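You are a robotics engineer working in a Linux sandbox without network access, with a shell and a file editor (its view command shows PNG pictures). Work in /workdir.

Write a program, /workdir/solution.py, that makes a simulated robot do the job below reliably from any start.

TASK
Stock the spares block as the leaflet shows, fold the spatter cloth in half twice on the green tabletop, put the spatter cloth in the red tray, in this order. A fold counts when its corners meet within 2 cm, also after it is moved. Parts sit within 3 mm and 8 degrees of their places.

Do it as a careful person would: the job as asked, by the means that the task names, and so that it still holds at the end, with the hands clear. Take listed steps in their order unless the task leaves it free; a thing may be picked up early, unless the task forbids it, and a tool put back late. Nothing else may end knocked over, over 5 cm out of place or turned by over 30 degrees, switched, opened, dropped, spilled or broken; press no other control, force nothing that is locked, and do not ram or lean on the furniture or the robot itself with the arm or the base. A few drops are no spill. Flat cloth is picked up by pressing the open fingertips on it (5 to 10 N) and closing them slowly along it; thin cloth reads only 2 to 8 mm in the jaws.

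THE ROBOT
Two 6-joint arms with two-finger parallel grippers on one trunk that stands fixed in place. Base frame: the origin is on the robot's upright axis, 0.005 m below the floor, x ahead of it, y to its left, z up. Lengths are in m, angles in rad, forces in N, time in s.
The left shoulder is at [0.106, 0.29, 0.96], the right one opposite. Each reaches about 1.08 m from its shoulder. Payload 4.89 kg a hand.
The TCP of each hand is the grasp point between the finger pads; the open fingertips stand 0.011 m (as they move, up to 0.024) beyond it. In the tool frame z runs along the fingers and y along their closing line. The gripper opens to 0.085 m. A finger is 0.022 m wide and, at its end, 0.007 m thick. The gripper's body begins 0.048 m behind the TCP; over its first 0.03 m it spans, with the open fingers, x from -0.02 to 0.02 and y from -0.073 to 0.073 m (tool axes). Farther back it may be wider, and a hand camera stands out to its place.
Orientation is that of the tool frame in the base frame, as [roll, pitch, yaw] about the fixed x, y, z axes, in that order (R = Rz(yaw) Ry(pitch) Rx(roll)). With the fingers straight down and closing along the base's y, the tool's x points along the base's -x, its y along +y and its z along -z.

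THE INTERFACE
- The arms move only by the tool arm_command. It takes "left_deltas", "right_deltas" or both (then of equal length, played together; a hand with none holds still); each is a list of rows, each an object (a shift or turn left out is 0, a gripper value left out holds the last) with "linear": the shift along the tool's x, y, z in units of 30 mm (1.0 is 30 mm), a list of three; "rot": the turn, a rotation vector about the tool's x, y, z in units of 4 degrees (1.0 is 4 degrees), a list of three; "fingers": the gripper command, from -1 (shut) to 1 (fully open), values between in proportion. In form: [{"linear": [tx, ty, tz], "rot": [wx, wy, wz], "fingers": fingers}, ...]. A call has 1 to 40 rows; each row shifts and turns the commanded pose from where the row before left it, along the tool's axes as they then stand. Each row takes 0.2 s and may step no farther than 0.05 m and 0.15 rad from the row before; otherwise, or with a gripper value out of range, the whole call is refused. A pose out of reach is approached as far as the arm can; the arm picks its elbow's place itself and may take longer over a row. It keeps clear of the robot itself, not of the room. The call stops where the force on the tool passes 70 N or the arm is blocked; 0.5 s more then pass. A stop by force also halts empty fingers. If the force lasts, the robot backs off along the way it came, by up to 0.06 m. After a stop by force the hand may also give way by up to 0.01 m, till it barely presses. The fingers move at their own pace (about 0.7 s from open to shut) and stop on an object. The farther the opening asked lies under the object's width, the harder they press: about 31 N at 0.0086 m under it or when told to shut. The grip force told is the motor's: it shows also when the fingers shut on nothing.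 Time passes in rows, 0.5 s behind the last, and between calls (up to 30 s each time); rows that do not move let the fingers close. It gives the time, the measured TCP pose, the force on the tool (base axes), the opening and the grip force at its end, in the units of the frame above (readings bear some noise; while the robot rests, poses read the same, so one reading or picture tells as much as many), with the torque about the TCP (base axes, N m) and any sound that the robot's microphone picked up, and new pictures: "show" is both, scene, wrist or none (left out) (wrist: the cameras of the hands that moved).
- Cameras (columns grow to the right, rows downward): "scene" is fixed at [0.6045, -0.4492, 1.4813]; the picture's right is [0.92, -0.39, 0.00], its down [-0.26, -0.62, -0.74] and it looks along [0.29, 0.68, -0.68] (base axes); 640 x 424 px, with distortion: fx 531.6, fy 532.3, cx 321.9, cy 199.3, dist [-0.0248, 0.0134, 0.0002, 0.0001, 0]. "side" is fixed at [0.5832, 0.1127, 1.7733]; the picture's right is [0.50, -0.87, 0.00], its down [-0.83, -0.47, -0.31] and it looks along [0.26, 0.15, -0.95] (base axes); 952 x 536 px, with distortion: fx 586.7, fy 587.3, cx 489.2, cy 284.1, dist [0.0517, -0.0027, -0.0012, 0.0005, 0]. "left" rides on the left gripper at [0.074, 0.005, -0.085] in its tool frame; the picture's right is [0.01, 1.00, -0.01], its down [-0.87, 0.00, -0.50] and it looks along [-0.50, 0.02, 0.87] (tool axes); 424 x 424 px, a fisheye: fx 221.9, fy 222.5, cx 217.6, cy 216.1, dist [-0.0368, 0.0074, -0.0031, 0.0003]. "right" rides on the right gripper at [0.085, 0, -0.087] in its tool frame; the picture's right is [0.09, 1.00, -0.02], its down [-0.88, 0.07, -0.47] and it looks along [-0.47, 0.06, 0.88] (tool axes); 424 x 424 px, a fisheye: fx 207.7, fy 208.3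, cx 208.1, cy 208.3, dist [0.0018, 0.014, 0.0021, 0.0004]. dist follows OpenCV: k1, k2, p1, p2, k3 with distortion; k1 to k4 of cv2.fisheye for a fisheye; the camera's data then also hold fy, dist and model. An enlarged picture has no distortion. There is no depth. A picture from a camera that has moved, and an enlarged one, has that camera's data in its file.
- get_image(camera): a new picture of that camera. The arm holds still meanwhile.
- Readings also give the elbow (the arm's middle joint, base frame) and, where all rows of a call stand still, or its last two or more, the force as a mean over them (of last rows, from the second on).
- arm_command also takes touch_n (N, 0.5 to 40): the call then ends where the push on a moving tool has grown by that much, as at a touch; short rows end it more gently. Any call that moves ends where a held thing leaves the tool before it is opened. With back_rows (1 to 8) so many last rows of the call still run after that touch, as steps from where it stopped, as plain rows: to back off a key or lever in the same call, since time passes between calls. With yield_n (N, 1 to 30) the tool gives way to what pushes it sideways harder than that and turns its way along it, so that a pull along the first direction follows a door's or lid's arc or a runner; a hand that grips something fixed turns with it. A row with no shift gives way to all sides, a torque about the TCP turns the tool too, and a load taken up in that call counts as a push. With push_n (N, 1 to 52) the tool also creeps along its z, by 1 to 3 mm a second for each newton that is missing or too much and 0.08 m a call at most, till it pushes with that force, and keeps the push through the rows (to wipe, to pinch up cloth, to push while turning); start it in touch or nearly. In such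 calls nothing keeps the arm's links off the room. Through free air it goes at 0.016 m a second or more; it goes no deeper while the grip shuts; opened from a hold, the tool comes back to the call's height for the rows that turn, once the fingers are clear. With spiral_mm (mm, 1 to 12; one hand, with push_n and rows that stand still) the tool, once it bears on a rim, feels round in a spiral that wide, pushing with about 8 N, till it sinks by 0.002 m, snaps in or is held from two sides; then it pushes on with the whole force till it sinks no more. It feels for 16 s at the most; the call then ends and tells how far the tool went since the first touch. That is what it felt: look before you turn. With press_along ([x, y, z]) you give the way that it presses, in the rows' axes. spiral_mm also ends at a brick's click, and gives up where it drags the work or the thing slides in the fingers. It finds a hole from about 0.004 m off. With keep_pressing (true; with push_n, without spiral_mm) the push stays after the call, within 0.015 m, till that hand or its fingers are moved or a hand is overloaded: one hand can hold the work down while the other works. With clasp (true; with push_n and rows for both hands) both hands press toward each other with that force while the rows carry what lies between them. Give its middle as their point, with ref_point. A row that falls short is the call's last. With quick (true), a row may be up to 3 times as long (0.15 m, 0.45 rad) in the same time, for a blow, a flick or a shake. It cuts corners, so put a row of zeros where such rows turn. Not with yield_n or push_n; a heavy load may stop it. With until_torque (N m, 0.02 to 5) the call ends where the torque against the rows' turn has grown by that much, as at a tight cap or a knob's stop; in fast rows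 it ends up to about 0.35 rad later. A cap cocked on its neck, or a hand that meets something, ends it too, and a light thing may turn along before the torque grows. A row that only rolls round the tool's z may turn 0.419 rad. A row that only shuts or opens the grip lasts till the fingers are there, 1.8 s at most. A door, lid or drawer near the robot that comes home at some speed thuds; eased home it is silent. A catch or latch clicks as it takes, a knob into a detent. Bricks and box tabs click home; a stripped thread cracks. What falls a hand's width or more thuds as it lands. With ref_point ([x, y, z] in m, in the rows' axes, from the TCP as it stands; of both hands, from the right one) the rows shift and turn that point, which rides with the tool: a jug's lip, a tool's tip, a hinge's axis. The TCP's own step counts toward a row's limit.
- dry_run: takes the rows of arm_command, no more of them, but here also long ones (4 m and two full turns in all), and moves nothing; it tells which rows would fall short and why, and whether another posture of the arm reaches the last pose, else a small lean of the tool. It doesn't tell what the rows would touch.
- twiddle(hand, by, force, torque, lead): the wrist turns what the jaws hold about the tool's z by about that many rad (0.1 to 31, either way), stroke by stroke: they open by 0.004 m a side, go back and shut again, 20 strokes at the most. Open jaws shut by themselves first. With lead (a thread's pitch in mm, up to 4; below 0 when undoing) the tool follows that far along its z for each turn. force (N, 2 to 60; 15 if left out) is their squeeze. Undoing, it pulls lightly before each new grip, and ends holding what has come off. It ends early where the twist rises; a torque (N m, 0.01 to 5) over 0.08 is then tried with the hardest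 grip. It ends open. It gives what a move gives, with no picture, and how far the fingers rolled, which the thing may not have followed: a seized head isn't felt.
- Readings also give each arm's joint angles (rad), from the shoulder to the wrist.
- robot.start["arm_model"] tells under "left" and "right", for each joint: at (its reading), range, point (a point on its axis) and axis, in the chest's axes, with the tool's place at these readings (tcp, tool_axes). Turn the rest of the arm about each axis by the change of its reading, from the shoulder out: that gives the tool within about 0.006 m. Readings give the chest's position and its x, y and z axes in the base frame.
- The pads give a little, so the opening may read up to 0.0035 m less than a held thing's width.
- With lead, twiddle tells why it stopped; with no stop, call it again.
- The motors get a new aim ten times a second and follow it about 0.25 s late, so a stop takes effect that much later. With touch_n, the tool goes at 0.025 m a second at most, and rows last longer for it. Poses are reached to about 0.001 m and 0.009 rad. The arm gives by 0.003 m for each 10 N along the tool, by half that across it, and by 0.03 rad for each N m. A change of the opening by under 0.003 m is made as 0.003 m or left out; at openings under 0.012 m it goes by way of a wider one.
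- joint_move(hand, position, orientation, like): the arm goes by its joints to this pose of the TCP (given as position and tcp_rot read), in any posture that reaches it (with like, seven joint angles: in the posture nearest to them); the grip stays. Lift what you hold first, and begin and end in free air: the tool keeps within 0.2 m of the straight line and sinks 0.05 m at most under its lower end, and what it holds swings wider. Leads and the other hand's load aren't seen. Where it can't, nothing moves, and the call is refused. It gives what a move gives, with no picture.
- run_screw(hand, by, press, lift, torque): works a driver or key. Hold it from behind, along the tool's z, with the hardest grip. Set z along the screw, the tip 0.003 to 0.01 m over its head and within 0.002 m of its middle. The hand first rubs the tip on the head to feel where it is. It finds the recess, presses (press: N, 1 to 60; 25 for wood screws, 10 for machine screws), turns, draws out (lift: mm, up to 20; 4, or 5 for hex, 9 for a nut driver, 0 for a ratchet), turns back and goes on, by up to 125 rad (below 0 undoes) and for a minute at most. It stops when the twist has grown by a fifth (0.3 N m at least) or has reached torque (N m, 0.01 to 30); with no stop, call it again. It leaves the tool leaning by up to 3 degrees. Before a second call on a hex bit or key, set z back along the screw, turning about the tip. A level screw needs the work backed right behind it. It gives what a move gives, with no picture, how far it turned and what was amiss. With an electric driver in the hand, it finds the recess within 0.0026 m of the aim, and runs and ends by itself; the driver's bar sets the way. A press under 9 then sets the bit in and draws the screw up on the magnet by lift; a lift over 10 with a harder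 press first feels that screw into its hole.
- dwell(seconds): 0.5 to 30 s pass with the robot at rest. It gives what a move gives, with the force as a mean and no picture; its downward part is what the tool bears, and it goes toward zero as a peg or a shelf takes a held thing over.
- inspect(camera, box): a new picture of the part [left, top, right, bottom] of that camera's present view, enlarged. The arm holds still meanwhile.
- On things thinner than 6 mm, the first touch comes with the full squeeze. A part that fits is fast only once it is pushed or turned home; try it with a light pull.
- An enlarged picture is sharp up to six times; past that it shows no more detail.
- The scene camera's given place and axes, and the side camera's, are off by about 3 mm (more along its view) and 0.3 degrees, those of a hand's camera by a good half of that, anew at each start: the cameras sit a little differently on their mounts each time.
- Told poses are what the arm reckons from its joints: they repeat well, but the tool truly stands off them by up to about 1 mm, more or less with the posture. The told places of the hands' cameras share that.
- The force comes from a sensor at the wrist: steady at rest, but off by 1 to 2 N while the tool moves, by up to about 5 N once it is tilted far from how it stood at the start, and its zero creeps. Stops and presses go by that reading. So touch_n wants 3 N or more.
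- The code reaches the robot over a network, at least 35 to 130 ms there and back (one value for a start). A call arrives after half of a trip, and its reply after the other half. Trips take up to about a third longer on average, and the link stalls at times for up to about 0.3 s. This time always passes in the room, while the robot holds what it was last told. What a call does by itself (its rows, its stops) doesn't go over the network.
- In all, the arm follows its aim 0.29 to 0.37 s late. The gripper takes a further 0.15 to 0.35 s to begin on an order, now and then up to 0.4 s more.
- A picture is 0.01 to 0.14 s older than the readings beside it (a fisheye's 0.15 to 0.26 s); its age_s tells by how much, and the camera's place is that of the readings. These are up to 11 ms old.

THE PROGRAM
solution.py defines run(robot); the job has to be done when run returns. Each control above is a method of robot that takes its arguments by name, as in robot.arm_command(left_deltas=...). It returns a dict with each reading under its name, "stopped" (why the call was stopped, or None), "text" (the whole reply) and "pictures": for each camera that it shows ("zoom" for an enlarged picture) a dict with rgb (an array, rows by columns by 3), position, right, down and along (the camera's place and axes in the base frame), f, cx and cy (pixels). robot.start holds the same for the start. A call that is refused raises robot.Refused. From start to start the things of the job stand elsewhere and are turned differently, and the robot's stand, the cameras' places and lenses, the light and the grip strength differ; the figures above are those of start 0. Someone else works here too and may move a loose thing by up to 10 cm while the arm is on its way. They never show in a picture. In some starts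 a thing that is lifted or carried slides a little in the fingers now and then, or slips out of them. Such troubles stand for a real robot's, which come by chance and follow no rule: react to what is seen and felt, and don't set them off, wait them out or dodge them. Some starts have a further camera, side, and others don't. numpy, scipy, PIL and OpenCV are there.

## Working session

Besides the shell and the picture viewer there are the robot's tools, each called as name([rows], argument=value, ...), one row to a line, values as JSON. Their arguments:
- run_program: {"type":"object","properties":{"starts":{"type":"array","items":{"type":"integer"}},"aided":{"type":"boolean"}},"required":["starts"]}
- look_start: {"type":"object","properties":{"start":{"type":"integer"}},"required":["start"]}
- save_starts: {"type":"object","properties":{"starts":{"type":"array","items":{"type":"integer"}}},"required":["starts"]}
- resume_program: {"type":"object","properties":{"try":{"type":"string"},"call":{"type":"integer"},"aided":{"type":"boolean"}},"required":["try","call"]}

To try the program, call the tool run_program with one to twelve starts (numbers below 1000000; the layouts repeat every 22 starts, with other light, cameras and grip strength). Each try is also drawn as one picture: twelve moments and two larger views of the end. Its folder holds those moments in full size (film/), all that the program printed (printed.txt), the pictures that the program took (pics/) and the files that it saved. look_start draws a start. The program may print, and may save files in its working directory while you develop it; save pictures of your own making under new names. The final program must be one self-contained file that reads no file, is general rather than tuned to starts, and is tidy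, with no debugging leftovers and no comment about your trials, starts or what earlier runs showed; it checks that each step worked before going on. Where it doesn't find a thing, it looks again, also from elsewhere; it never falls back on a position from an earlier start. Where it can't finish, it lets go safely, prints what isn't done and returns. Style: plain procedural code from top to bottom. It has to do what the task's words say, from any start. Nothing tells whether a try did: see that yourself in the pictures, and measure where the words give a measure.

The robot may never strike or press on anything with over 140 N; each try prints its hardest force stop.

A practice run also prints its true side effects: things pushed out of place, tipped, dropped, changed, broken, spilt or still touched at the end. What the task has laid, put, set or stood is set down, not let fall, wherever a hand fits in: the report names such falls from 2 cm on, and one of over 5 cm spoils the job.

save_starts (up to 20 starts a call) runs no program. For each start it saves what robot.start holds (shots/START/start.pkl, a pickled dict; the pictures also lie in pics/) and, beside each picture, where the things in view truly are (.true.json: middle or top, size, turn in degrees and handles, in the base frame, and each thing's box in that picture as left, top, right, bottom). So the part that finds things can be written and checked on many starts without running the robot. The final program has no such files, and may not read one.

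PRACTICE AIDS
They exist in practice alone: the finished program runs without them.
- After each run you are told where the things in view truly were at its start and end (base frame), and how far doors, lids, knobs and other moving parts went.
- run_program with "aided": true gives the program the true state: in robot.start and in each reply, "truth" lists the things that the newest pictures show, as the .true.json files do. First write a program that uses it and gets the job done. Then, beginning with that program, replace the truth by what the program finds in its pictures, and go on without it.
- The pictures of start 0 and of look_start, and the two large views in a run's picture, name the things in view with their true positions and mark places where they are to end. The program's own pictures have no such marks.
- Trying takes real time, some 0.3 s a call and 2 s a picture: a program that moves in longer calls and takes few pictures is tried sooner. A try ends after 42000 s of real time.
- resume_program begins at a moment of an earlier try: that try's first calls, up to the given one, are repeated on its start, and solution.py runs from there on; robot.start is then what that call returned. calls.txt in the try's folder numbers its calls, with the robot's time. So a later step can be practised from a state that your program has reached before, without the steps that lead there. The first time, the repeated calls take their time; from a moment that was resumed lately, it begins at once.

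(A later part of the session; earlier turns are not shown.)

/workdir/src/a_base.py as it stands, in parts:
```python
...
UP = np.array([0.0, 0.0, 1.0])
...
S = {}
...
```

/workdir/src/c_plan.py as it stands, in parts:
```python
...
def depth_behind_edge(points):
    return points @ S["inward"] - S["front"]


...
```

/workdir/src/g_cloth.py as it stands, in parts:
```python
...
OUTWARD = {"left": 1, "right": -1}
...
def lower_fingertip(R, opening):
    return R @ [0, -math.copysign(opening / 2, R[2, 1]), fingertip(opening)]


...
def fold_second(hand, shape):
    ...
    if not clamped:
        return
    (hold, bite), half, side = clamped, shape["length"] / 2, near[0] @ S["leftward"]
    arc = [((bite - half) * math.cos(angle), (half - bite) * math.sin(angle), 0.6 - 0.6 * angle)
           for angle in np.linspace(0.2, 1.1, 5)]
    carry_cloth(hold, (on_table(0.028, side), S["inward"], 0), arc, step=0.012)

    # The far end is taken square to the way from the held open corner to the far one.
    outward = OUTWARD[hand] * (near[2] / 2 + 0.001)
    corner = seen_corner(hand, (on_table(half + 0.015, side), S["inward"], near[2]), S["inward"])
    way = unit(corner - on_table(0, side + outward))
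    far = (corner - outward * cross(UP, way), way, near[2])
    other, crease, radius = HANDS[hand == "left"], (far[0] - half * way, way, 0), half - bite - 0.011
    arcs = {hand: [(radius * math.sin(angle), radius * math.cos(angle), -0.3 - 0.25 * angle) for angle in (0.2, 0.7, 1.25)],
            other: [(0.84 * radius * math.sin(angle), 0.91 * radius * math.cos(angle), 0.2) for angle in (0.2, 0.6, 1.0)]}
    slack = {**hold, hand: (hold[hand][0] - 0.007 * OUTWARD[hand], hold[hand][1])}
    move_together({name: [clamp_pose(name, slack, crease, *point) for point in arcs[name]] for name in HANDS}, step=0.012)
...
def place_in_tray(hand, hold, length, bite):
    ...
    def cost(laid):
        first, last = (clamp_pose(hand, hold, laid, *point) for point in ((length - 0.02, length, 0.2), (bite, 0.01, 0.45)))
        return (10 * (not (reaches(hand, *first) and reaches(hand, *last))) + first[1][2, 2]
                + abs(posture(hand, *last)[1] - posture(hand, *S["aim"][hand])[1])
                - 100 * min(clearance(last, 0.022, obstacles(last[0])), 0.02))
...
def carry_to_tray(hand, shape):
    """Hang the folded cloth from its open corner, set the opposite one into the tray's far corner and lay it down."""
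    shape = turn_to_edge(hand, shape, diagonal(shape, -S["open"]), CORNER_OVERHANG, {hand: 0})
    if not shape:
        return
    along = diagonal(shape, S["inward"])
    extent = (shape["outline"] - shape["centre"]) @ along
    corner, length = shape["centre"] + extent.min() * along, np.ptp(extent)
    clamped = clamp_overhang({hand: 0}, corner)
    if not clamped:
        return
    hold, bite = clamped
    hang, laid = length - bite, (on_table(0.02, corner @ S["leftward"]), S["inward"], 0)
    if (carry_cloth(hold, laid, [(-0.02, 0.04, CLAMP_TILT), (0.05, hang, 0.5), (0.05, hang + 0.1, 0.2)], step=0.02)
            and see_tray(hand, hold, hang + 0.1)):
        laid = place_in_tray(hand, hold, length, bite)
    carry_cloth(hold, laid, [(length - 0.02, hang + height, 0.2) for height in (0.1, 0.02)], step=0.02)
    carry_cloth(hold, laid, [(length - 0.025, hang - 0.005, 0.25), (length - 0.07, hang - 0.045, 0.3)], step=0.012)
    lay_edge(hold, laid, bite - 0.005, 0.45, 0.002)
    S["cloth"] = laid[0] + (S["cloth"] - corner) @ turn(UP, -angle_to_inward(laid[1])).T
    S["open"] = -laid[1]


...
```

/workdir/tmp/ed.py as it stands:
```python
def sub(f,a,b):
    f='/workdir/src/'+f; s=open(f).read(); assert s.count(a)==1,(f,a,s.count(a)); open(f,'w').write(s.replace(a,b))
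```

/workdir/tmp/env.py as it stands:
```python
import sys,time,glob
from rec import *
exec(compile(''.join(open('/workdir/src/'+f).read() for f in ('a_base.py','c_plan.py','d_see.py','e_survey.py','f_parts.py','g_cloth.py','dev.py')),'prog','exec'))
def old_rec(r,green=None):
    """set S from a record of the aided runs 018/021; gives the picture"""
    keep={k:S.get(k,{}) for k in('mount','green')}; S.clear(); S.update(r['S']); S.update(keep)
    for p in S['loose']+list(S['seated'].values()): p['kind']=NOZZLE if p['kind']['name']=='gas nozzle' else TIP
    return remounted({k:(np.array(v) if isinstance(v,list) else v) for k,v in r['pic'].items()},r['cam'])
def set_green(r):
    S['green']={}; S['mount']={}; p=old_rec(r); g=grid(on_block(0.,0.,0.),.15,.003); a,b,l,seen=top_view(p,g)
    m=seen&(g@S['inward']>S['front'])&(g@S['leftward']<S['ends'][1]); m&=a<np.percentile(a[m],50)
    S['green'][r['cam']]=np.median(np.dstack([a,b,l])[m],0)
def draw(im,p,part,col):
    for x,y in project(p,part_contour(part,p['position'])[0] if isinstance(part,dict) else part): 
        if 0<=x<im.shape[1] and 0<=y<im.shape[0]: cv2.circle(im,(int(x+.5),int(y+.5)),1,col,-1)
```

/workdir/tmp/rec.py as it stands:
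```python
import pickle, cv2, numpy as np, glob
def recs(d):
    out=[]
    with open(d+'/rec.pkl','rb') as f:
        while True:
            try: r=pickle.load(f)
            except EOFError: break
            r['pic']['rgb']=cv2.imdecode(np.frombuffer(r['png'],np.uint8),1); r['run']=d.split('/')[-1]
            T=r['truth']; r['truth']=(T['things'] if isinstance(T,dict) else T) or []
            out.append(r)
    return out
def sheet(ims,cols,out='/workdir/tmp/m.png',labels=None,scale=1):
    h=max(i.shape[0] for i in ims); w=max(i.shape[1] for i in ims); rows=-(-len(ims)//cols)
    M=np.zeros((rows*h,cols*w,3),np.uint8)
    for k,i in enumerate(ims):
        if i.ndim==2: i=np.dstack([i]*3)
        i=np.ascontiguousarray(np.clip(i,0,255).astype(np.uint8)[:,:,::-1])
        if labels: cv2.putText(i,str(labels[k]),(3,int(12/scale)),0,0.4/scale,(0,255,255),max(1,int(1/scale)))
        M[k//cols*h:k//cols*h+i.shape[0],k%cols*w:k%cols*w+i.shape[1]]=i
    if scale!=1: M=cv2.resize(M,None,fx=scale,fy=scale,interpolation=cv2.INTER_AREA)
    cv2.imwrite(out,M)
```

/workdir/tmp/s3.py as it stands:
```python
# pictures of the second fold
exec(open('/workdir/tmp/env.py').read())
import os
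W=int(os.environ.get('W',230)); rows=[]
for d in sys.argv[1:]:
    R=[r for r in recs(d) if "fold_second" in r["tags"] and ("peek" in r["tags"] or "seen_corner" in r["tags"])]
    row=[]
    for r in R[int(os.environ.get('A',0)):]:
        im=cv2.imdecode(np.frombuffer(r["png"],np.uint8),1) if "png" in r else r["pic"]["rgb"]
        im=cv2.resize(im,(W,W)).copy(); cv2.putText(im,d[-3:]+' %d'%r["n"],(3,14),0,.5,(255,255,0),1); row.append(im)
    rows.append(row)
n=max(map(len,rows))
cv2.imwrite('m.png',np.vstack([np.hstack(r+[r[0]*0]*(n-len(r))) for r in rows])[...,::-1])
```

View /workdir/tmp/m.png

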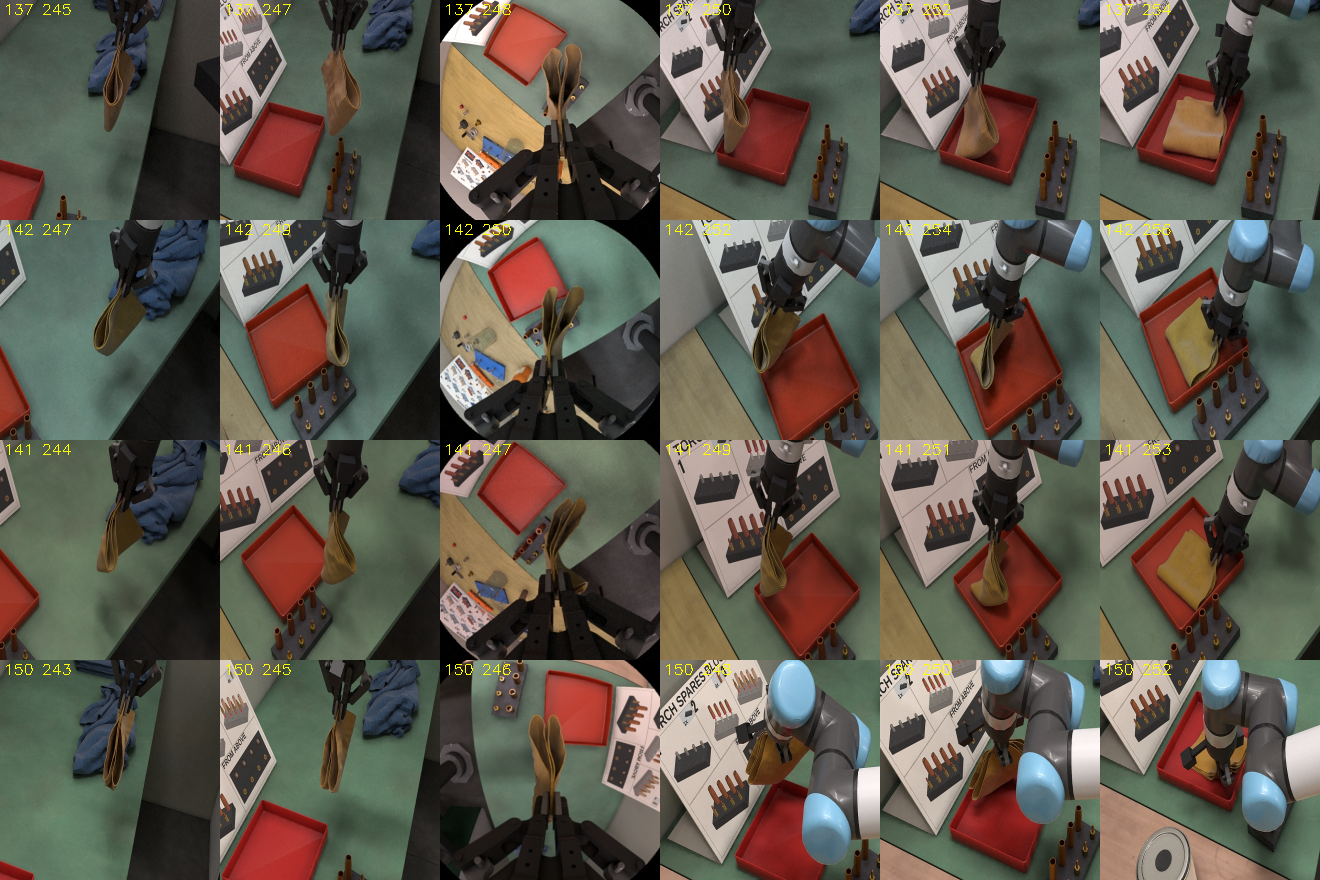

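```bash
cd /workdir/tmp && python - <<'E'
from ed import sub
sub('g_cloth.py',"(near[2] / 2 + 0.001)","(near[2] / 2 - 0.002)")
sub('g_cloth.py',"[(length - 0.02, hang + height, 0.2) for","[(length - 0.008, hang + height, 0.2) for")
sub('g_cloth.py',"[(length - 0.025, hang - 0.005, 0.25), (length - 0.07, hang - 0.045, 0.3)]","[(length - 0.012, hang - 0.005, 0.25), (length - 0.07, hang - 0.045, 0.3)]")
sub('g_cloth.py',"((length - 0.02, length, 0.2), (bite","((length, length, 0.2), (bite")
E
cd .. && ./mk dev2 xf
```

```text
(no output)
```

run_program(starts=[137,142,149,141], aided=true)

```text
start 137: the program ran to its end; ended at 544 s after 260 calls; force stops 0; side effects: none; picture: runs/071_start137/film.png
truly, at the start (base frame, m): spares block middle [0.815, -0.185, 0.763], turned -122.0 degrees; gas nozzle middle [0.789, -0.11, 0.765], turned 91.0 degrees; contact tip middle [0.711, -0.198, 0.746], turned 51.0 degrees; gas nozzle middle [0.618, -0.265, 0.765], turned -103.0 degrees; contact tip middle [0.67, -0.249, 0.746], turned 45.0 degrees; gas nozzle middle [0.732, -0.149, 0.765], turned 32.0 degrees; contact tip middle [0.738, -0.267, 0.746], turned 60.0 degrees; gas nozzle middle [0.584, -0.312, 0.765], turned -107.0 degrees; contact tip middle [0.737, -0.34, 0.746], turned 65.0 degrees; spatter cloth middle [0.688, -0.517, 0.742], its own corners [[0.649, -0.318, 0.741], [0.488, -0.546, 0.742], [0.736, -0.702, 0.741], [0.875, -0.5, 0.741]], 97% lying open; green tabletop top [0.519, -0.874, 0.74], turned -131.0 degrees; red tray top [0.951, -0.359, 0.744], turned -126.0 degrees; degreaser spray bottle middle [0.82, 0.174, 0.853], turned 65.0 degrees; blue work t-shirt middle [0.36, -0.778, 0.763], its own corners (two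 of the hem, then the upper outer ends) [[0.545, -0.676, 0.742], [0.396, -0.732, 0.741], [0.426, -0.878, 0.753], [0.5, -0.731, 0.756]], the middle of its top edge [0.266, -0.911, 0.781], 23% lying open
truly, at the end (base frame, m): spares block middle [0.815, -0.185, 0.763], turned -122.0 degrees; gas nozzle middle [0.864, -0.144, 0.788], turned 150.0 degrees; contact tip middle [0.787, -0.191, 0.773], turned 46.0 degrees; gas nozzle middle [0.821, -0.212, 0.788], turned -69.0 degrees; contact tip middle [0.765, -0.226, 0.773], turned 92.0 degrees; gas nozzle middle [0.843, -0.178, 0.788], turned 66.0 degrees; contact tip middle [0.829, -0.122, 0.773], turned 30.0 degrees; gas nozzle middle [0.799, -0.247, 0.788], turned -67.0 degrees; contact tip middle [0.808, -0.157, 0.773], turned 46.0 degrees; spatter cloth middle [0.944, -0.357, 0.75], its own corners [[0.865, -0.381, 0.749], [0.864, -0.39, 0.75], [0.856, -0.386, 0.749], [0.856, -0.369, 0.75]], 26% lying open; green tabletop top [0.519, -0.874, 0.74], turned -131.0 degrees; red tray top [0.951, -0.359, 0.744], turned -126.0 degrees; round frame foot middle [0.701, 0.438, 0.761], turned 10.0 degrees

start 142: the program ran to its end; ended at 525 s after 258 calls; force stops 0; side effects: none; picture: runs/071_start142/film.png
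truly, at the start (base frame, m): spares block middle [0.885, -0.13, 0.767], turned -139.0 degrees; gas nozzle middle [0.881, 0.008, 0.77], turned 124.0 degrees; contact tip middle [0.753, -0.137, 0.748], turned 15.0 degrees; gas nozzle middle [0.565, -0.315, 0.77], turned 177.0 degrees; contact tip middle [0.716, -0.224, 0.748], turned 39.0 degrees; gas nozzle middle [0.823, -0.041, 0.77], turned -112.0 degrees; contact tip middle [0.78, -0.208, 0.748], turned 41.0 degrees; gas nozzle middle [0.917, -0.012, 0.77], turned -35.0 degrees; contact tip middle [0.801, -0.307, 0.748], turned 32.0 degrees; spatter cloth middle [0.709, -0.42, 0.743], its own corners [[0.697, -0.218, 0.743], [0.506, -0.422, 0.744], [0.731, -0.61, 0.743], [0.895, -0.429, 0.743]], 96% lying open; green tabletop top [0.524, -0.8, 0.742], turned -134.0 degrees; red tray top [0.998, -0.279, 0.746], turned -147.0 degrees; blue work t-shirt middle [0.372, -0.693, 0.764], its own corners (two of the hem, then the upper outer ends) [[0.563, -0.604, 0.743], [0.41, -0.65, 0.743], [0.43, -0.798, 0.754], [0.514, -0.656, 0.758]], the middle of its top edge [0.269, -0.819, 0.783], 23% lying open; short steel tube middle [0.86, 0.217, 0.802], turned -86.0 degrees
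truly, at the end (base frame, m): spares block middle [0.885, -0.13, 0.767], turned -139.0 degrees; gas nozzle middle [0.882, -0.161, 0.795], turned 142.0 degrees; contact tip middle [0.853, -0.128, 0.779], turned 29.0 degrees; gas nozzle middle [0.848, -0.191, 0.795], turned -168.0 degrees; contact tip middle [0.819, -0.158, 0.779], turned 29.0 degrees; gas nozzle middle [0.916, -0.134, 0.795], turned -95.0 degrees; contact tip middle [0.921, -0.07, 0.779], turned 60.0 degrees; gas nozzle middle [0.951, -0.104, 0.795], turned -19.0 degrees; contact tip middle [0.887, -0.099, 0.779], turned 29.0 degrees; spatter cloth middle [0.986, -0.272, 0.753], its own corners [[0.9, -0.27, 0.75], [0.903, -0.263, 0.75], [0.903, -0.261, 0.748], [0.901, -0.252, 0.753]], 26% lying open; green tabletop top [0.524, -0.8, 0.742], turned -134.0 degrees; red tray top [0.998, -0.279, 0.746], turned -147.0 degrees

start 149: the program ran to its end; ended at 563 s after 270 calls; force stops 0; side effects: none; picture: runs/071_start149/film.png
truly, at the start (base frame, m): spares block middle [0.799, 0.39, 0.761], turned -99.0 degrees; gas nozzle middle [0.689, 0.375, 0.763], turned 46.0 degrees; contact tip middle [0.697, 0.318, 0.745], turned 111.0 degrees; gas nozzle middle [0.685, 0.497, 0.763], turned -178.0 degrees; contact tip middle [0.705, 0.249, 0.745], turned 76.0 degrees; gas nozzle middle [0.727, 0.402, 0.763], turned 118.0 degrees; contact tip middle [0.798, 0.281, 0.745], turned 85.0 degrees; gas nozzle middle [0.657, 0.259, 0.763], turned 125.0 degrees; contact tip middle [0.773, 0.243, 0.745], turned 99.0 degrees; spatter cloth middle [0.793, 0.066, 0.741], its own corners [[0.654, 0.213, 0.74], [0.639, -0.065, 0.741], [0.932, -0.064, 0.74], [0.941, 0.178, 0.74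]], 96% lying open; green tabletop top [0.932, -0.325, 0.739], turned -94.0 degrees; red tray top [0.975, 0.35, 0.743], turned -104.0 degrees; oil can middle [0.483, 0.69, 0.832], turned 125.0 degrees
truly, at the end (base frame, m): spares block middle [0.8, 0.391, 0.761], turned -99.0 degrees; gas nozzle middle [0.823, 0.406, 0.786], turned 106.0 degrees; contact tip middle [0.777, 0.375, 0.771], turned 119.0 degrees; gas nozzle middle [0.816, 0.368, 0.786], turned 170.0 degrees; contact tip middle [0.77, 0.336, 0.771], turned 91.0 degrees; gas nozzle middle [0.83, 0.445, 0.786], turned 163.0 degrees; contact tip middle [0.79, 0.452, 0.771], turned 120.0 degrees; gas nozzle middle [0.809, 0.329, 0.786], turned -168.0 degrees; contact tip middle [0.784, 0.413, 0.771], turned 120.0 degrees; spatter cloth middle [0.965, 0.338, 0.748], its own corners [[0.881, 0.303, 0.747], [0.884, 0.303, 0.748], [0.891, 0.3, 0.75], [0.886, 0.3, 0.744]], 26% lying open; green tabletop top [0.932, -0.325, 0.739], turned -94.0 degrees; red tray top [0.975, 0.35, 0.743], turned -104.0 degrees; oil can middle [0.483, 0.69, 0.832], turned 125.0 degrees

start 141: the program ran to its end; ended at 546 s after 258 calls; force stops 0; side effects: none; picture: runs/071_start141/film.png
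truly, at the start (base frame, m): spares block middle [0.9, -0.182, 0.76], turned -134.0 degrees; gas nozzle middle [0.821, -0.109, 0.762], turned 23.0 degrees; contact tip middle [0.731, -0.196, 0.742], turned 43.0 degrees; gas nozzle middle [0.85, -0.063, 0.762], turned -108.0 degrees; contact tip middle [0.717, -0.257, 0.742], turned 46.0 degrees; gas nozzle middle [0.677, -0.228, 0.762], turned -113.0 degrees; contact tip middle [0.806, -0.259, 0.742], turned 46.0 degrees; gas nozzle middle [0.779, -0.188, 0.762], turned -153.0 degrees; contact tip middle [0.77, -0.327, 0.742], turned 48.0 degrees; spatter cloth middle [0.677, -0.47, 0.737], its own corners [[0.688, -0.268, 0.737], [0.475, -0.448, 0.738], [0.677, -0.661, 0.737], [0.861, -0.499, 0.737]], 97% lying open; green tabletop top [0.492, -0.818, 0.736], turned -137.0 degrees; red tray top [0.955, -0.365, 0.74], turned -136.0 degrees; blue work t-shirt middle [0.346, -0.704, 0.758], its own corners (two of the hem, then the upper outer ends) [[0.541, -0.624, 0.737], [0.386, -0.663, 0.737], [0.399, -0.811, 0.748], [0.49, -0.674, 0.752]], the middle of its top edge [0.237, -0.824, 0.777], 23% lying open; degreaser spray bottle middle [0.913, 0.202, 0.848], turned 170.0 degrees
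truly, at the end (base frame, m): spares block middle [0.9, -0.182, 0.76], turned -134.0 degrees; gas nozzle middle [0.93, -0.182, 0.787], turned 21.0 degrees; contact tip middle [0.87, -0.182, 0.771], turned 65.0 degrees; gas nozzle middle [0.9, -0.213, 0.787], turned -96.0 degrees; contact tip middle [0.84, -0.213, 0.771], turned 47.0 degrees; gas nozzle middle [0.87, -0.243, 0.787], turned -98.0 degrees; contact tip middle [0.929, -0.121, 0.771], turned 14.0 degrees; gas nozzle middle [0.96, -0.151, 0.787], turned -142.0 degrees; contact tip middle [0.899, -0.152, 0.771], turned 44.0 degrees; spatter cloth middle [0.944, -0.364, 0.743], its own corners [[0.85, -0.369, 0.743], [0.858, -0.367, 0.742], [0.861, -0.372, 0.741], [0.856, -0.369, 0.746]], 26% lying open; green tabletop top [0.492, -0.818, 0.736], turned -137.0 degrees; red tray top [0.955, -0.365, 0.74], turned -136.0 degrees
```

```bash
cd /workdir/tmp && python r14.py ../runs/071_* && SK=4 MX=7 C=6 Z=.62 python r4.py ../runs/071_*
```

```text
071_start137 r F1 2,3 5,-5 | 5/8 | F2 -8,-6 max 18 | 21 | 22 open 0.26 
071_start141 r F1 -9,-4 -8,-5 | 12/10 | F2 7,-4 max 16 | 16 | 12 open 0.26 
071_start142 r F1 -1,2 1,-4 | 4/5 | F2 4,-4 max 18 | 19 | 18 open 0.26 
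071_start149 l F1 1,6 -2,-3 | 7/4 | F2 -1,3 max 10 | 10 | 11 open 0.26 
      STOP 51 ['move_together', 'move', 'go', 'g'] stopped in row 4 (left hand): the held thing left the tool; the c
      51 83 seat_part (left,gS[685, 498, 738]s0.76,2) -> False
```

View /workdir/tmp/m.png

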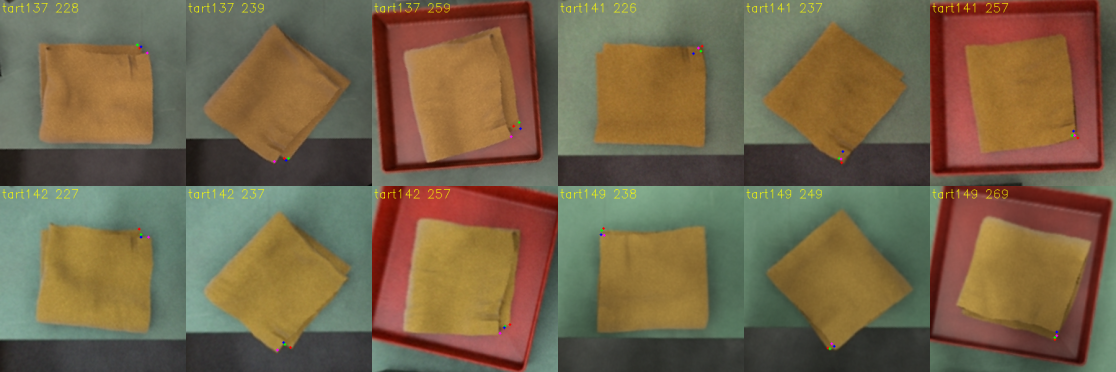

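```bash
cd /workdir/tmp && python s4.py ../runs/071_* && cat > s11.py <<'E'
# layer offsets through fold 2 (depth, outward)
exec(open('/workdir/tmp/env.py').read())
out={"left":[],"right":[]}
for d in sys.argv[1:]:
    R=[r for r in recs(d)]
    V=[r for r in R if "see_cloth" in r["tags"]]
    B=[r for r in V if "fold_second" in r["tags"]]
    if not B: continue
    B=B[-1]; h=B["cam"]; E=next(r for r in V if r["n"]>B["n"]); S.update(B["S"])
    P_=[r for r in R if "fold_second" in r["tags"] and "peek" in r["tags"]]
    C=lambda r:(lambda c:np.c_[depth_behind_edge(c),c@S["leftward"]*OUTWARD[h]]*1000)(np.array([t for t in r["truth"] if t["name"]=="spatter cloth"][0]["own_corners"]))
    Tn,Bn,Tf,Bf=(0,3,1,2) if h=="right" else (1,2,0,3)
    b,e=C(B),C(E); v=np.r_[b[Bn]-b[Tn],b[Bf]-b[Tf],e[Bn]-e[Tn],e[Bf]-e[Tf],(e[Tn]+e[Bn]-e[Tf]-e[Bf])/2]
    if np.abs(v[-2:]).max()>13 and '069' in d: continue
    out[h].append((d[-12:],v))
f=lambda v:' | '.join("%3d,%3d"%tuple(np.round(v[i:i+2])) for i in range(0,10,2))
print('before: Bn-Tn | Bf-Tf | after: Bn-Tn | Bf-Tf | centres')
for h in out:
    for n,v in out[h]: print(n,h[0],f(v))
    A=np.array([v for n,v in out[h]])
    if len(A): print('mean          ',f(A.mean(0))); print('sd            ',f(A.std(0)))
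E
python s11.py ../runs/06[89]_* ../runs/07[01]_*; W=300 A=2 python s3.py ../runs/071_start{137,142,141} ../runs/070_start152
```

```text
137 r b18 t-0.79/0.19 rel seen: Tf  -3, -3 Bf  -3,  0 moved   2, -2 tip -28,-19 held Tn  15, 17 z10 END Tn  -5,  3 Bn -12, 13
141 r b13 t-0.77/0.26 rel seen: Tf  -2,  0 Bf  -5, -9 moved   1,  1 tip -21,-22 held Tn  17, 23 z15 END Tn   6,  2 Bn   3, -4
142 r b17 t-0.79/0.18 rel seen: Tf  -3,  0 Bf  -5,  1 moved  -3,  3 tip -27,-19 held Tn  19, 17 z14 END Tn   9, -3 Bn  -4, 11
149 l b15 t-0.60/0.18 rel seen: Tf  -4, -1 Bf -10, -1 moved  -3,  3 tip -27,-19 held Tn  14, 21 z11 END Tn  -2,  3 Bn  -9,  3
before: Bn-Tn | Bf-Tf | after: Bn-Tn | Bf-Tf | centres
068_start135 l   3, -9 |  -4, -9 |  -6, -8 |  -2,-11 |   4,  0
068_start136 l  -2,-10 |  -6, -9 |   0, -8 |  -5,-10 |   2,  2
068_start138 l   3, -1 |  -6,  3 |  -6,  2 | -10,  1 |   1,  5
068_start154 l  -1, -3 |  -5,  0 |  -3, -1 |  -6, -2 |  -2,  1
069_start139 l  -1, -6 |  -8,  0 |  -3, -2 |  -9,  0 |  -1,  5
069_start140 l  -2, -3 |  -4,  0 |   1, -3 |  -3,  0 |   2, -2
069_start143 l  -3, -3 |  -5,  4 |   0, -2 |  -6,  3 |   1,  6
069_start145 l  -1, -8 |  -7, -7 |  -3, -5 |  -9, -7 |   5,  7
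069_start148 l  -3, -9 |  -7, -4 |  -1, -5 |  -7, -4 |  -3,  3
070_start149 l   1,  0 |  -7,  4 |  -4,  2 | -10,  2 |   1, -3
070_start150 l   2, -5 |  -6, -4 |  -7, -3 |  -7, -6 |   1,  1
070_start151 l  -3, -8 |  -8,  5 |  -2, -5 | -10,  3 |   2, -4
071_start149 l   3, -1 |  -6,  0 |  -7,  0 |  -9, -1 |  -1,  3
mean             0, -5 |  -6, -1 |  -3, -3 |  -7, -2 |   1,  2
sd               2,  3 |   1,  5 |   3,  3 |   3,  5 |   2,  3
069_start133 r  -2, -9 |  -6, -7 |  -3, -3 |  -6, -7 |   6,  3
069_start134 r   3, -9 |  -3, -7 |  -6, -6 |  -1, -8 |   3, -4
069_start147 r  -1, -5 |  -9,  5 |  -3, -1 |  -9,  4 |   0,  2
070_start137 r   0, -6 |  -8,  3 |  -3, -4 |  -9,  1 |   0, -8
070_start141 r   2,-10 |  -2, -8 |  -5, -5 |   0, -9 |   2, -7
070_start142 r   0,  0 |  -5,  1 |  -1,  4 |  -6,  1 |   4, -7
070_start144 r   1, -6 |  -6, -1 |  -3, -1 |  -7, -3 |   1, -4
070_start152 r   0, -9 |  -3, -7 |  -7,  0 |   0, -7 |  10, -2
071_start137 r   2,  1 |  -5,  6 |  -7, 10 |  -2,  5 |  -8,  6
071_start141 r   1,-11 |  -5, -8 |  -3, -6 |  -3,-10 |   7,  4
071_start142 r   3,  0 |  -4,  1 | -12, 13 |  -3,  0 |   4,  4
mean             1, -6 |  -5, -2 |  -5,  0 |  -4, -3 |   3, -1
sd               2,  4 |   2,  5 |   3,  6 |   3,  5 |   4,  5
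```

View /workdir/tmp/m.png

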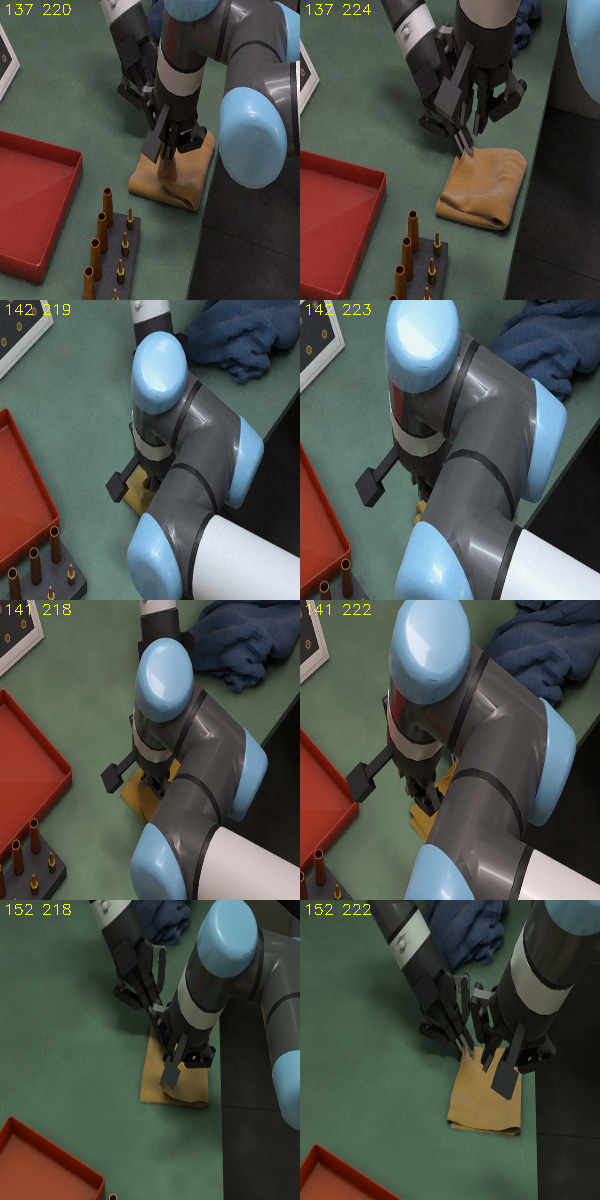

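```bash
cd /workdir/tmp && cat > s12.py <<'E'
exec(open('/workdir/tmp/env.py').read())
import re
for d in sys.argv[1:]:
    R=[r for r in recs(d)]
    V=[r for r in R if "see_cloth" in r["tags"]]
    B=[r for r in V if "fold_second" in r["tags"]][-1]; h=B["cam"]; E=next(r for r in V if r["n"]>B["n"]); S.update(B["S"])
    P_=[r for r in R if "fold_second" in r["tags"] and "peek" in r["tags"]]
    M=np.array([S["inward"],S["leftward"]*OUTWARD[h],UP])
    C=lambda r:np.array([t for t in r["truth"] if t["name"]=="spatter cloth"][0]["own_corners"])@M.T*1000
    Tn,Bn,Tf,Bf=(0,3,1,2) if h=="right" else (1,2,0,3)
    f=lambda v:",".join("%d"%x for x in np.round(v))
    q,Rr=P_[-1]["S"]["pose"][h]; t=M@(q+lower_fingertip(Rr,0))*1000; b,e=C(P_[-1]),C(E)
    x=M@Rr[:,0]
    print(d[-12:],h[0],'x',f(x*100),'z',f(M@Rr[:,2]*100),'B-T',' '.join(f(C(r)[Bn]-C(r)[Tn]) for r in (B,P_[0],P_[-1])),'held T',f(b[Tn]-t),'B',f(b[Bn]-t),'end T',f((e[Tn]-t)[:2]),'B',f((e[Bn]-t)[:2]))
E
python s12.py ../runs/069_start{133,134,147} ../runs/07[01]_*
```

```text
069_start133 r x -9,94,-34 z -66,-31,-68 B-T -2,-9,-3 -3,-8,0 -1,-9,3 held T 17,23,13 B 16,14,16 end T 27,24 B 25,21
069_start134 r x -3,94,-34 z -69,-26,-68 B-T 3,-9,-1 -3,-10,-4 -4,-8,0 held T 18,18,13 B 14,10,13 end T 30,18 B 23,11
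069_start147 r x 3,100,-5 z -68,-2,-73 B-T -1,-5,-5 -1,-6,3 3,-6,5 held T 13,20,11 B 15,14,16 end T 23,21 B 21,19
070_start137 r x 2,98,-19 z -69,-13,-71 B-T 0,-6,-4 -2,-7,1 1,-7,3 held T 14,19,10 B 15,12,13 end T 22,19 B 19,15
070_start141 r x -12,93,-34 z -66,-33,-68 B-T 2,-10,-2 -2,-8,-7 -5,-5,-3 held T 18,18,16 B 12,13,13 end T 27,20 B 22,15
070_start142 r x -1,94,-34 z -69,-25,-68 B-T 0,0,-4 -1,2,-3 -1,3,0 held T 19,15,15 B 18,17,15 end T 29,15 B 27,20
070_start144 r x 1,94,-34 z -70,-24,-68 B-T 1,-6,-3 -3,-7,2 -1,-6,3 held T 20,18,15 B 19,12,18 end T 30,18 B 27,17
070_start149 l x 5,94,-34 z -54,-27,-80 B-T 1,0,-2 0,1,-1 -1,2,-1 held T 13,20,14 B 12,22,13 end T 23,22 B 19,24
070_start150 l x 8,94,-34 z -46,-27,-85 B-T 2,-5,-2 -3,-4,-2 -3,-4,-1 held T 12,22,14 B 10,17,13 end T 25,24 B 18,21
070_start151 l x 3,94,-33 z -70,-22,-68 B-T -3,-8,-3 -3,-7,3 1,-7,5 held T 15,19,9 B 16,12,14 end T 24,21 B 22,16
070_start152 r x -15,93,-34 z -64,-35,-68 B-T 0,-9,-2 -2,-4,-8 -4,-2,-3 held T 20,20,19 B 15,18,16 end T 32,21 B 24,21
071_start137 r x -4,94,-34 z -68,-28,-68 B-T 2,1,-5 -1,2,-1 -1,2,0 held T 15,17,10 B 15,19,10 end T 23,18 B 15,28
071_start141 r x -11,94,-34 z -66,-32,-68 B-T 1,-11,-3 -3,-10,-1 -3,-11,1 held T 17,23,15 B 15,12,16 end T 26,25 B 23,19
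071_start142 r x -3,94,-33 z -69,-26,-68 B-T 3,0,-3 -1,2,-5 -3,3,-2 held T 19,17,14 B 16,20,12 end T 29,19 B 17,33
071_start149 l x 6,94,-35 z -55,-26,-80 B-T 3,-1,-2 -2,-1,-4 -2,0,-1 held T 14,21,11 B 12,21,10 end T 17,24 B 10,24
```

```bash
cd /workdir/tmp && cat > s13.py <<'E'
exec(open('/workdir/tmp/env.py').read())
import re,ast
OFF={'064':4,'065':3,'066':3,'068':3}
rows=[]
for d in sys.argv[1:]:
    if d[-12:] in ('065_start139','065_start140','065_start143','065_start145'): continue
    L=open(d+'/log.txt').read().splitlines()
    cl=[l for l in L if ' clamp ' in l and 'None' not in l]
    bite=float(re.search(r"'(0\.\d+)'\)",cl[0]).group(1))*1000; w=float(re.search(r" w (\S+)",cl[0]).group(1))
    sc=[np.array(ast.literal_eval(re.search(r"(\[.*?\])",l).group(1))) for l in L if 'seen_corner' in l][:2]
    R=[r for r in recs(d)]
    P_=[r for r in R if "fold_first" in r["tags"] and "peek" in r["tags"]]
    E=next(r for r in R if r["n"]>P_[-1]["n"] and "see_cloth" in r["tags"]); B=[r for r in R if "fold_first" in r["tags"] and "see_cloth" in r["tags"]][-1]
    S.update(P_[-1]["S"])
    C=lambda r:(lambda c:np.c_[depth_behind_edge(c),c@S["leftward"],c[:,2]-S["top"]]*1000)(np.array([t for t in r["truth"] if t["name"]=="spatter cloth"][0]["own_corners"]))
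    b,e,fl=C(P_[-1]),C(E),C(B); v=[]
    for (h,top,bot),s in zip((("left",0,3),("right",1,2)),sc):
        q,Rr=S["pose"][h]; t=depth_behind_edge(q+lower_fingertip(Rr,0))*1000
        v.append([-fl[top][0]-3,s[0]-b[bot][0],t-b[bot][0],e[top][0]-t,e[bot][0]-b[bot][0],e[top][0]-e[bot][0]])
    rows.append((d[-12:]+B["cam"][0],[OFF.get(d[-12:-9],1.5),bite,w,*np.mean(v,0)]))
print('off bite w truebite seen-true tip-bot end-tip botmoved E')
for n,v in sorted(rows,key=lambda r:r[1][-1]+r[1][0]): print(n,' '.join('%5.1f'%x for x in v))
A=np.array([v for n,v in rows]); print(A.mean(0).round(1),A.std(0).round(1)); print(np.corrcoef(A.T,A[:,-1]+A[:,0])[-1].round(2))
E
python s13.py ../runs/06[4689]_* ../runs/07[01]_*
```

```text
off bite w truebite seen-true tip-bot end-tip botmoved E
070_start141r   1.5  12.0   2.1  15.9  -3.2  13.3 -22.0   0.0  -8.8
071_start141r   1.5  11.8   2.1  15.5  -2.6  14.1 -22.4   0.4  -8.7
070_start152r   1.5  12.2   2.0  14.8  -3.6  14.7 -22.7   0.0  -8.0
069_start133r   1.5  18.5   1.7  18.9  -4.6  19.2 -26.8   0.3  -7.9
068_start136l   3.0  13.9   2.0  13.6  -2.6  14.1 -23.2  -0.0  -9.0
069_start145l   1.5  17.9   1.6  17.9  -3.7  19.6 -27.1   0.0  -7.5
066_start135l   3.0  17.8   2.1  15.8  -4.5  17.6 -26.8  -0.5  -8.7
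068_start135l   3.0  17.6   2.1  16.2  -3.8  17.7 -26.3   0.0  -8.6
069_start148l   1.5  17.9   2.0  17.4  -3.7  19.6 -26.7  -0.5  -6.5
064_start146r   4.0  18.8   1.5  17.3  -3.5  18.0 -26.6   0.0  -8.6
069_start134r   1.5  10.7   2.0  14.0  -1.8  13.4 -19.5   0.0  -6.1
066_start136l   3.0  15.0   2.0  14.6  -3.3  15.0 -22.8  -0.5  -7.3
064_start153r   4.0  14.5   2.0  15.0  -1.7  15.7 -23.3   0.0  -7.5
070_start144r   1.5  18.3   1.5  16.2  -2.0  21.0 -25.6   0.4  -5.0
070_start150l   1.5  18.1   2.0  16.3  -3.4  19.8 -24.0   0.0  -4.2
064_start163r   4.0  16.5   2.2  15.8  -3.5  15.7 -21.6   0.0  -5.9
069_start144r   1.5  17.4   2.0  15.6  -2.2  20.7 -23.9  -0.4  -2.9
070_start151l   1.5  15.4   2.0  14.6  -4.6  15.8 -18.8  -0.1  -2.9
069_start139l   1.5  18.5   1.9  18.5  -3.7  20.1 -22.8   0.0  -2.7
069_start140l   1.5  13.1   1.6  14.4  -4.2  13.8 -15.8   0.0  -2.0
064_start130r   4.0  18.0   2.0  16.2  -2.7  17.1 -21.5  -0.4  -4.1
066_start154l   3.0  17.0   2.0  16.8  -3.3  17.6 -20.2   0.0  -2.7
070_start137r   1.5  13.0   2.2  16.3  -1.1  15.4 -16.4   0.0  -1.0
066_start138l   3.0  17.2   1.5  16.7  -3.1  18.9 -21.3   0.0  -2.4
068_start154l   3.0  17.6   2.0  16.4  -4.0  17.1 -19.3   0.0  -2.2
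071_start149l   1.5  16.9   2.0  16.9  -2.1  19.5 -20.1   0.0  -0.6
069_start143l   1.5  15.6   1.5  15.7  -3.2  17.6 -18.1   0.0  -0.6
069_start147r   1.5  12.2   2.1  17.1  -3.5  14.6 -14.8   0.0  -0.3
064_start154l   4.0  15.2   1.7  14.9  -3.4  14.3 -17.0   0.0  -2.7
070_start142r   1.5  17.4   1.7  16.4  -3.5  18.8 -18.8  -0.0  -0.0
071_start142r   1.5  17.5   1.7  16.3  -3.2  20.3 -19.2   0.7   0.3
064_start164r   4.0  18.2   2.0  16.3  -1.4  19.1 -21.2  -0.4  -1.8
069_start137r   1.5  12.9   2.2  16.4  -1.2  16.5 -14.9   0.3   1.3
068_start138l   3.0  17.5   2.1  17.2  -2.5  19.7 -18.6  -0.0   1.1
070_start149l   1.5  18.7   2.0  18.1  -1.4  23.5 -20.7   0.0   2.8
071_start137r   1.5  13.8   2.2  16.4  -1.4  17.6 -14.5   0.0   3.1
[  2.2  16.    1.9  16.2  -3.   17.4 -21.3  -0.   -3.8] [1.  2.4 0.2 1.2 1.  2.5 3.6 0.2 3.6]
[0.02 0.15 0.05 0.22 0.4  0.33 0.74 0.1  0.96 1.  ]
```

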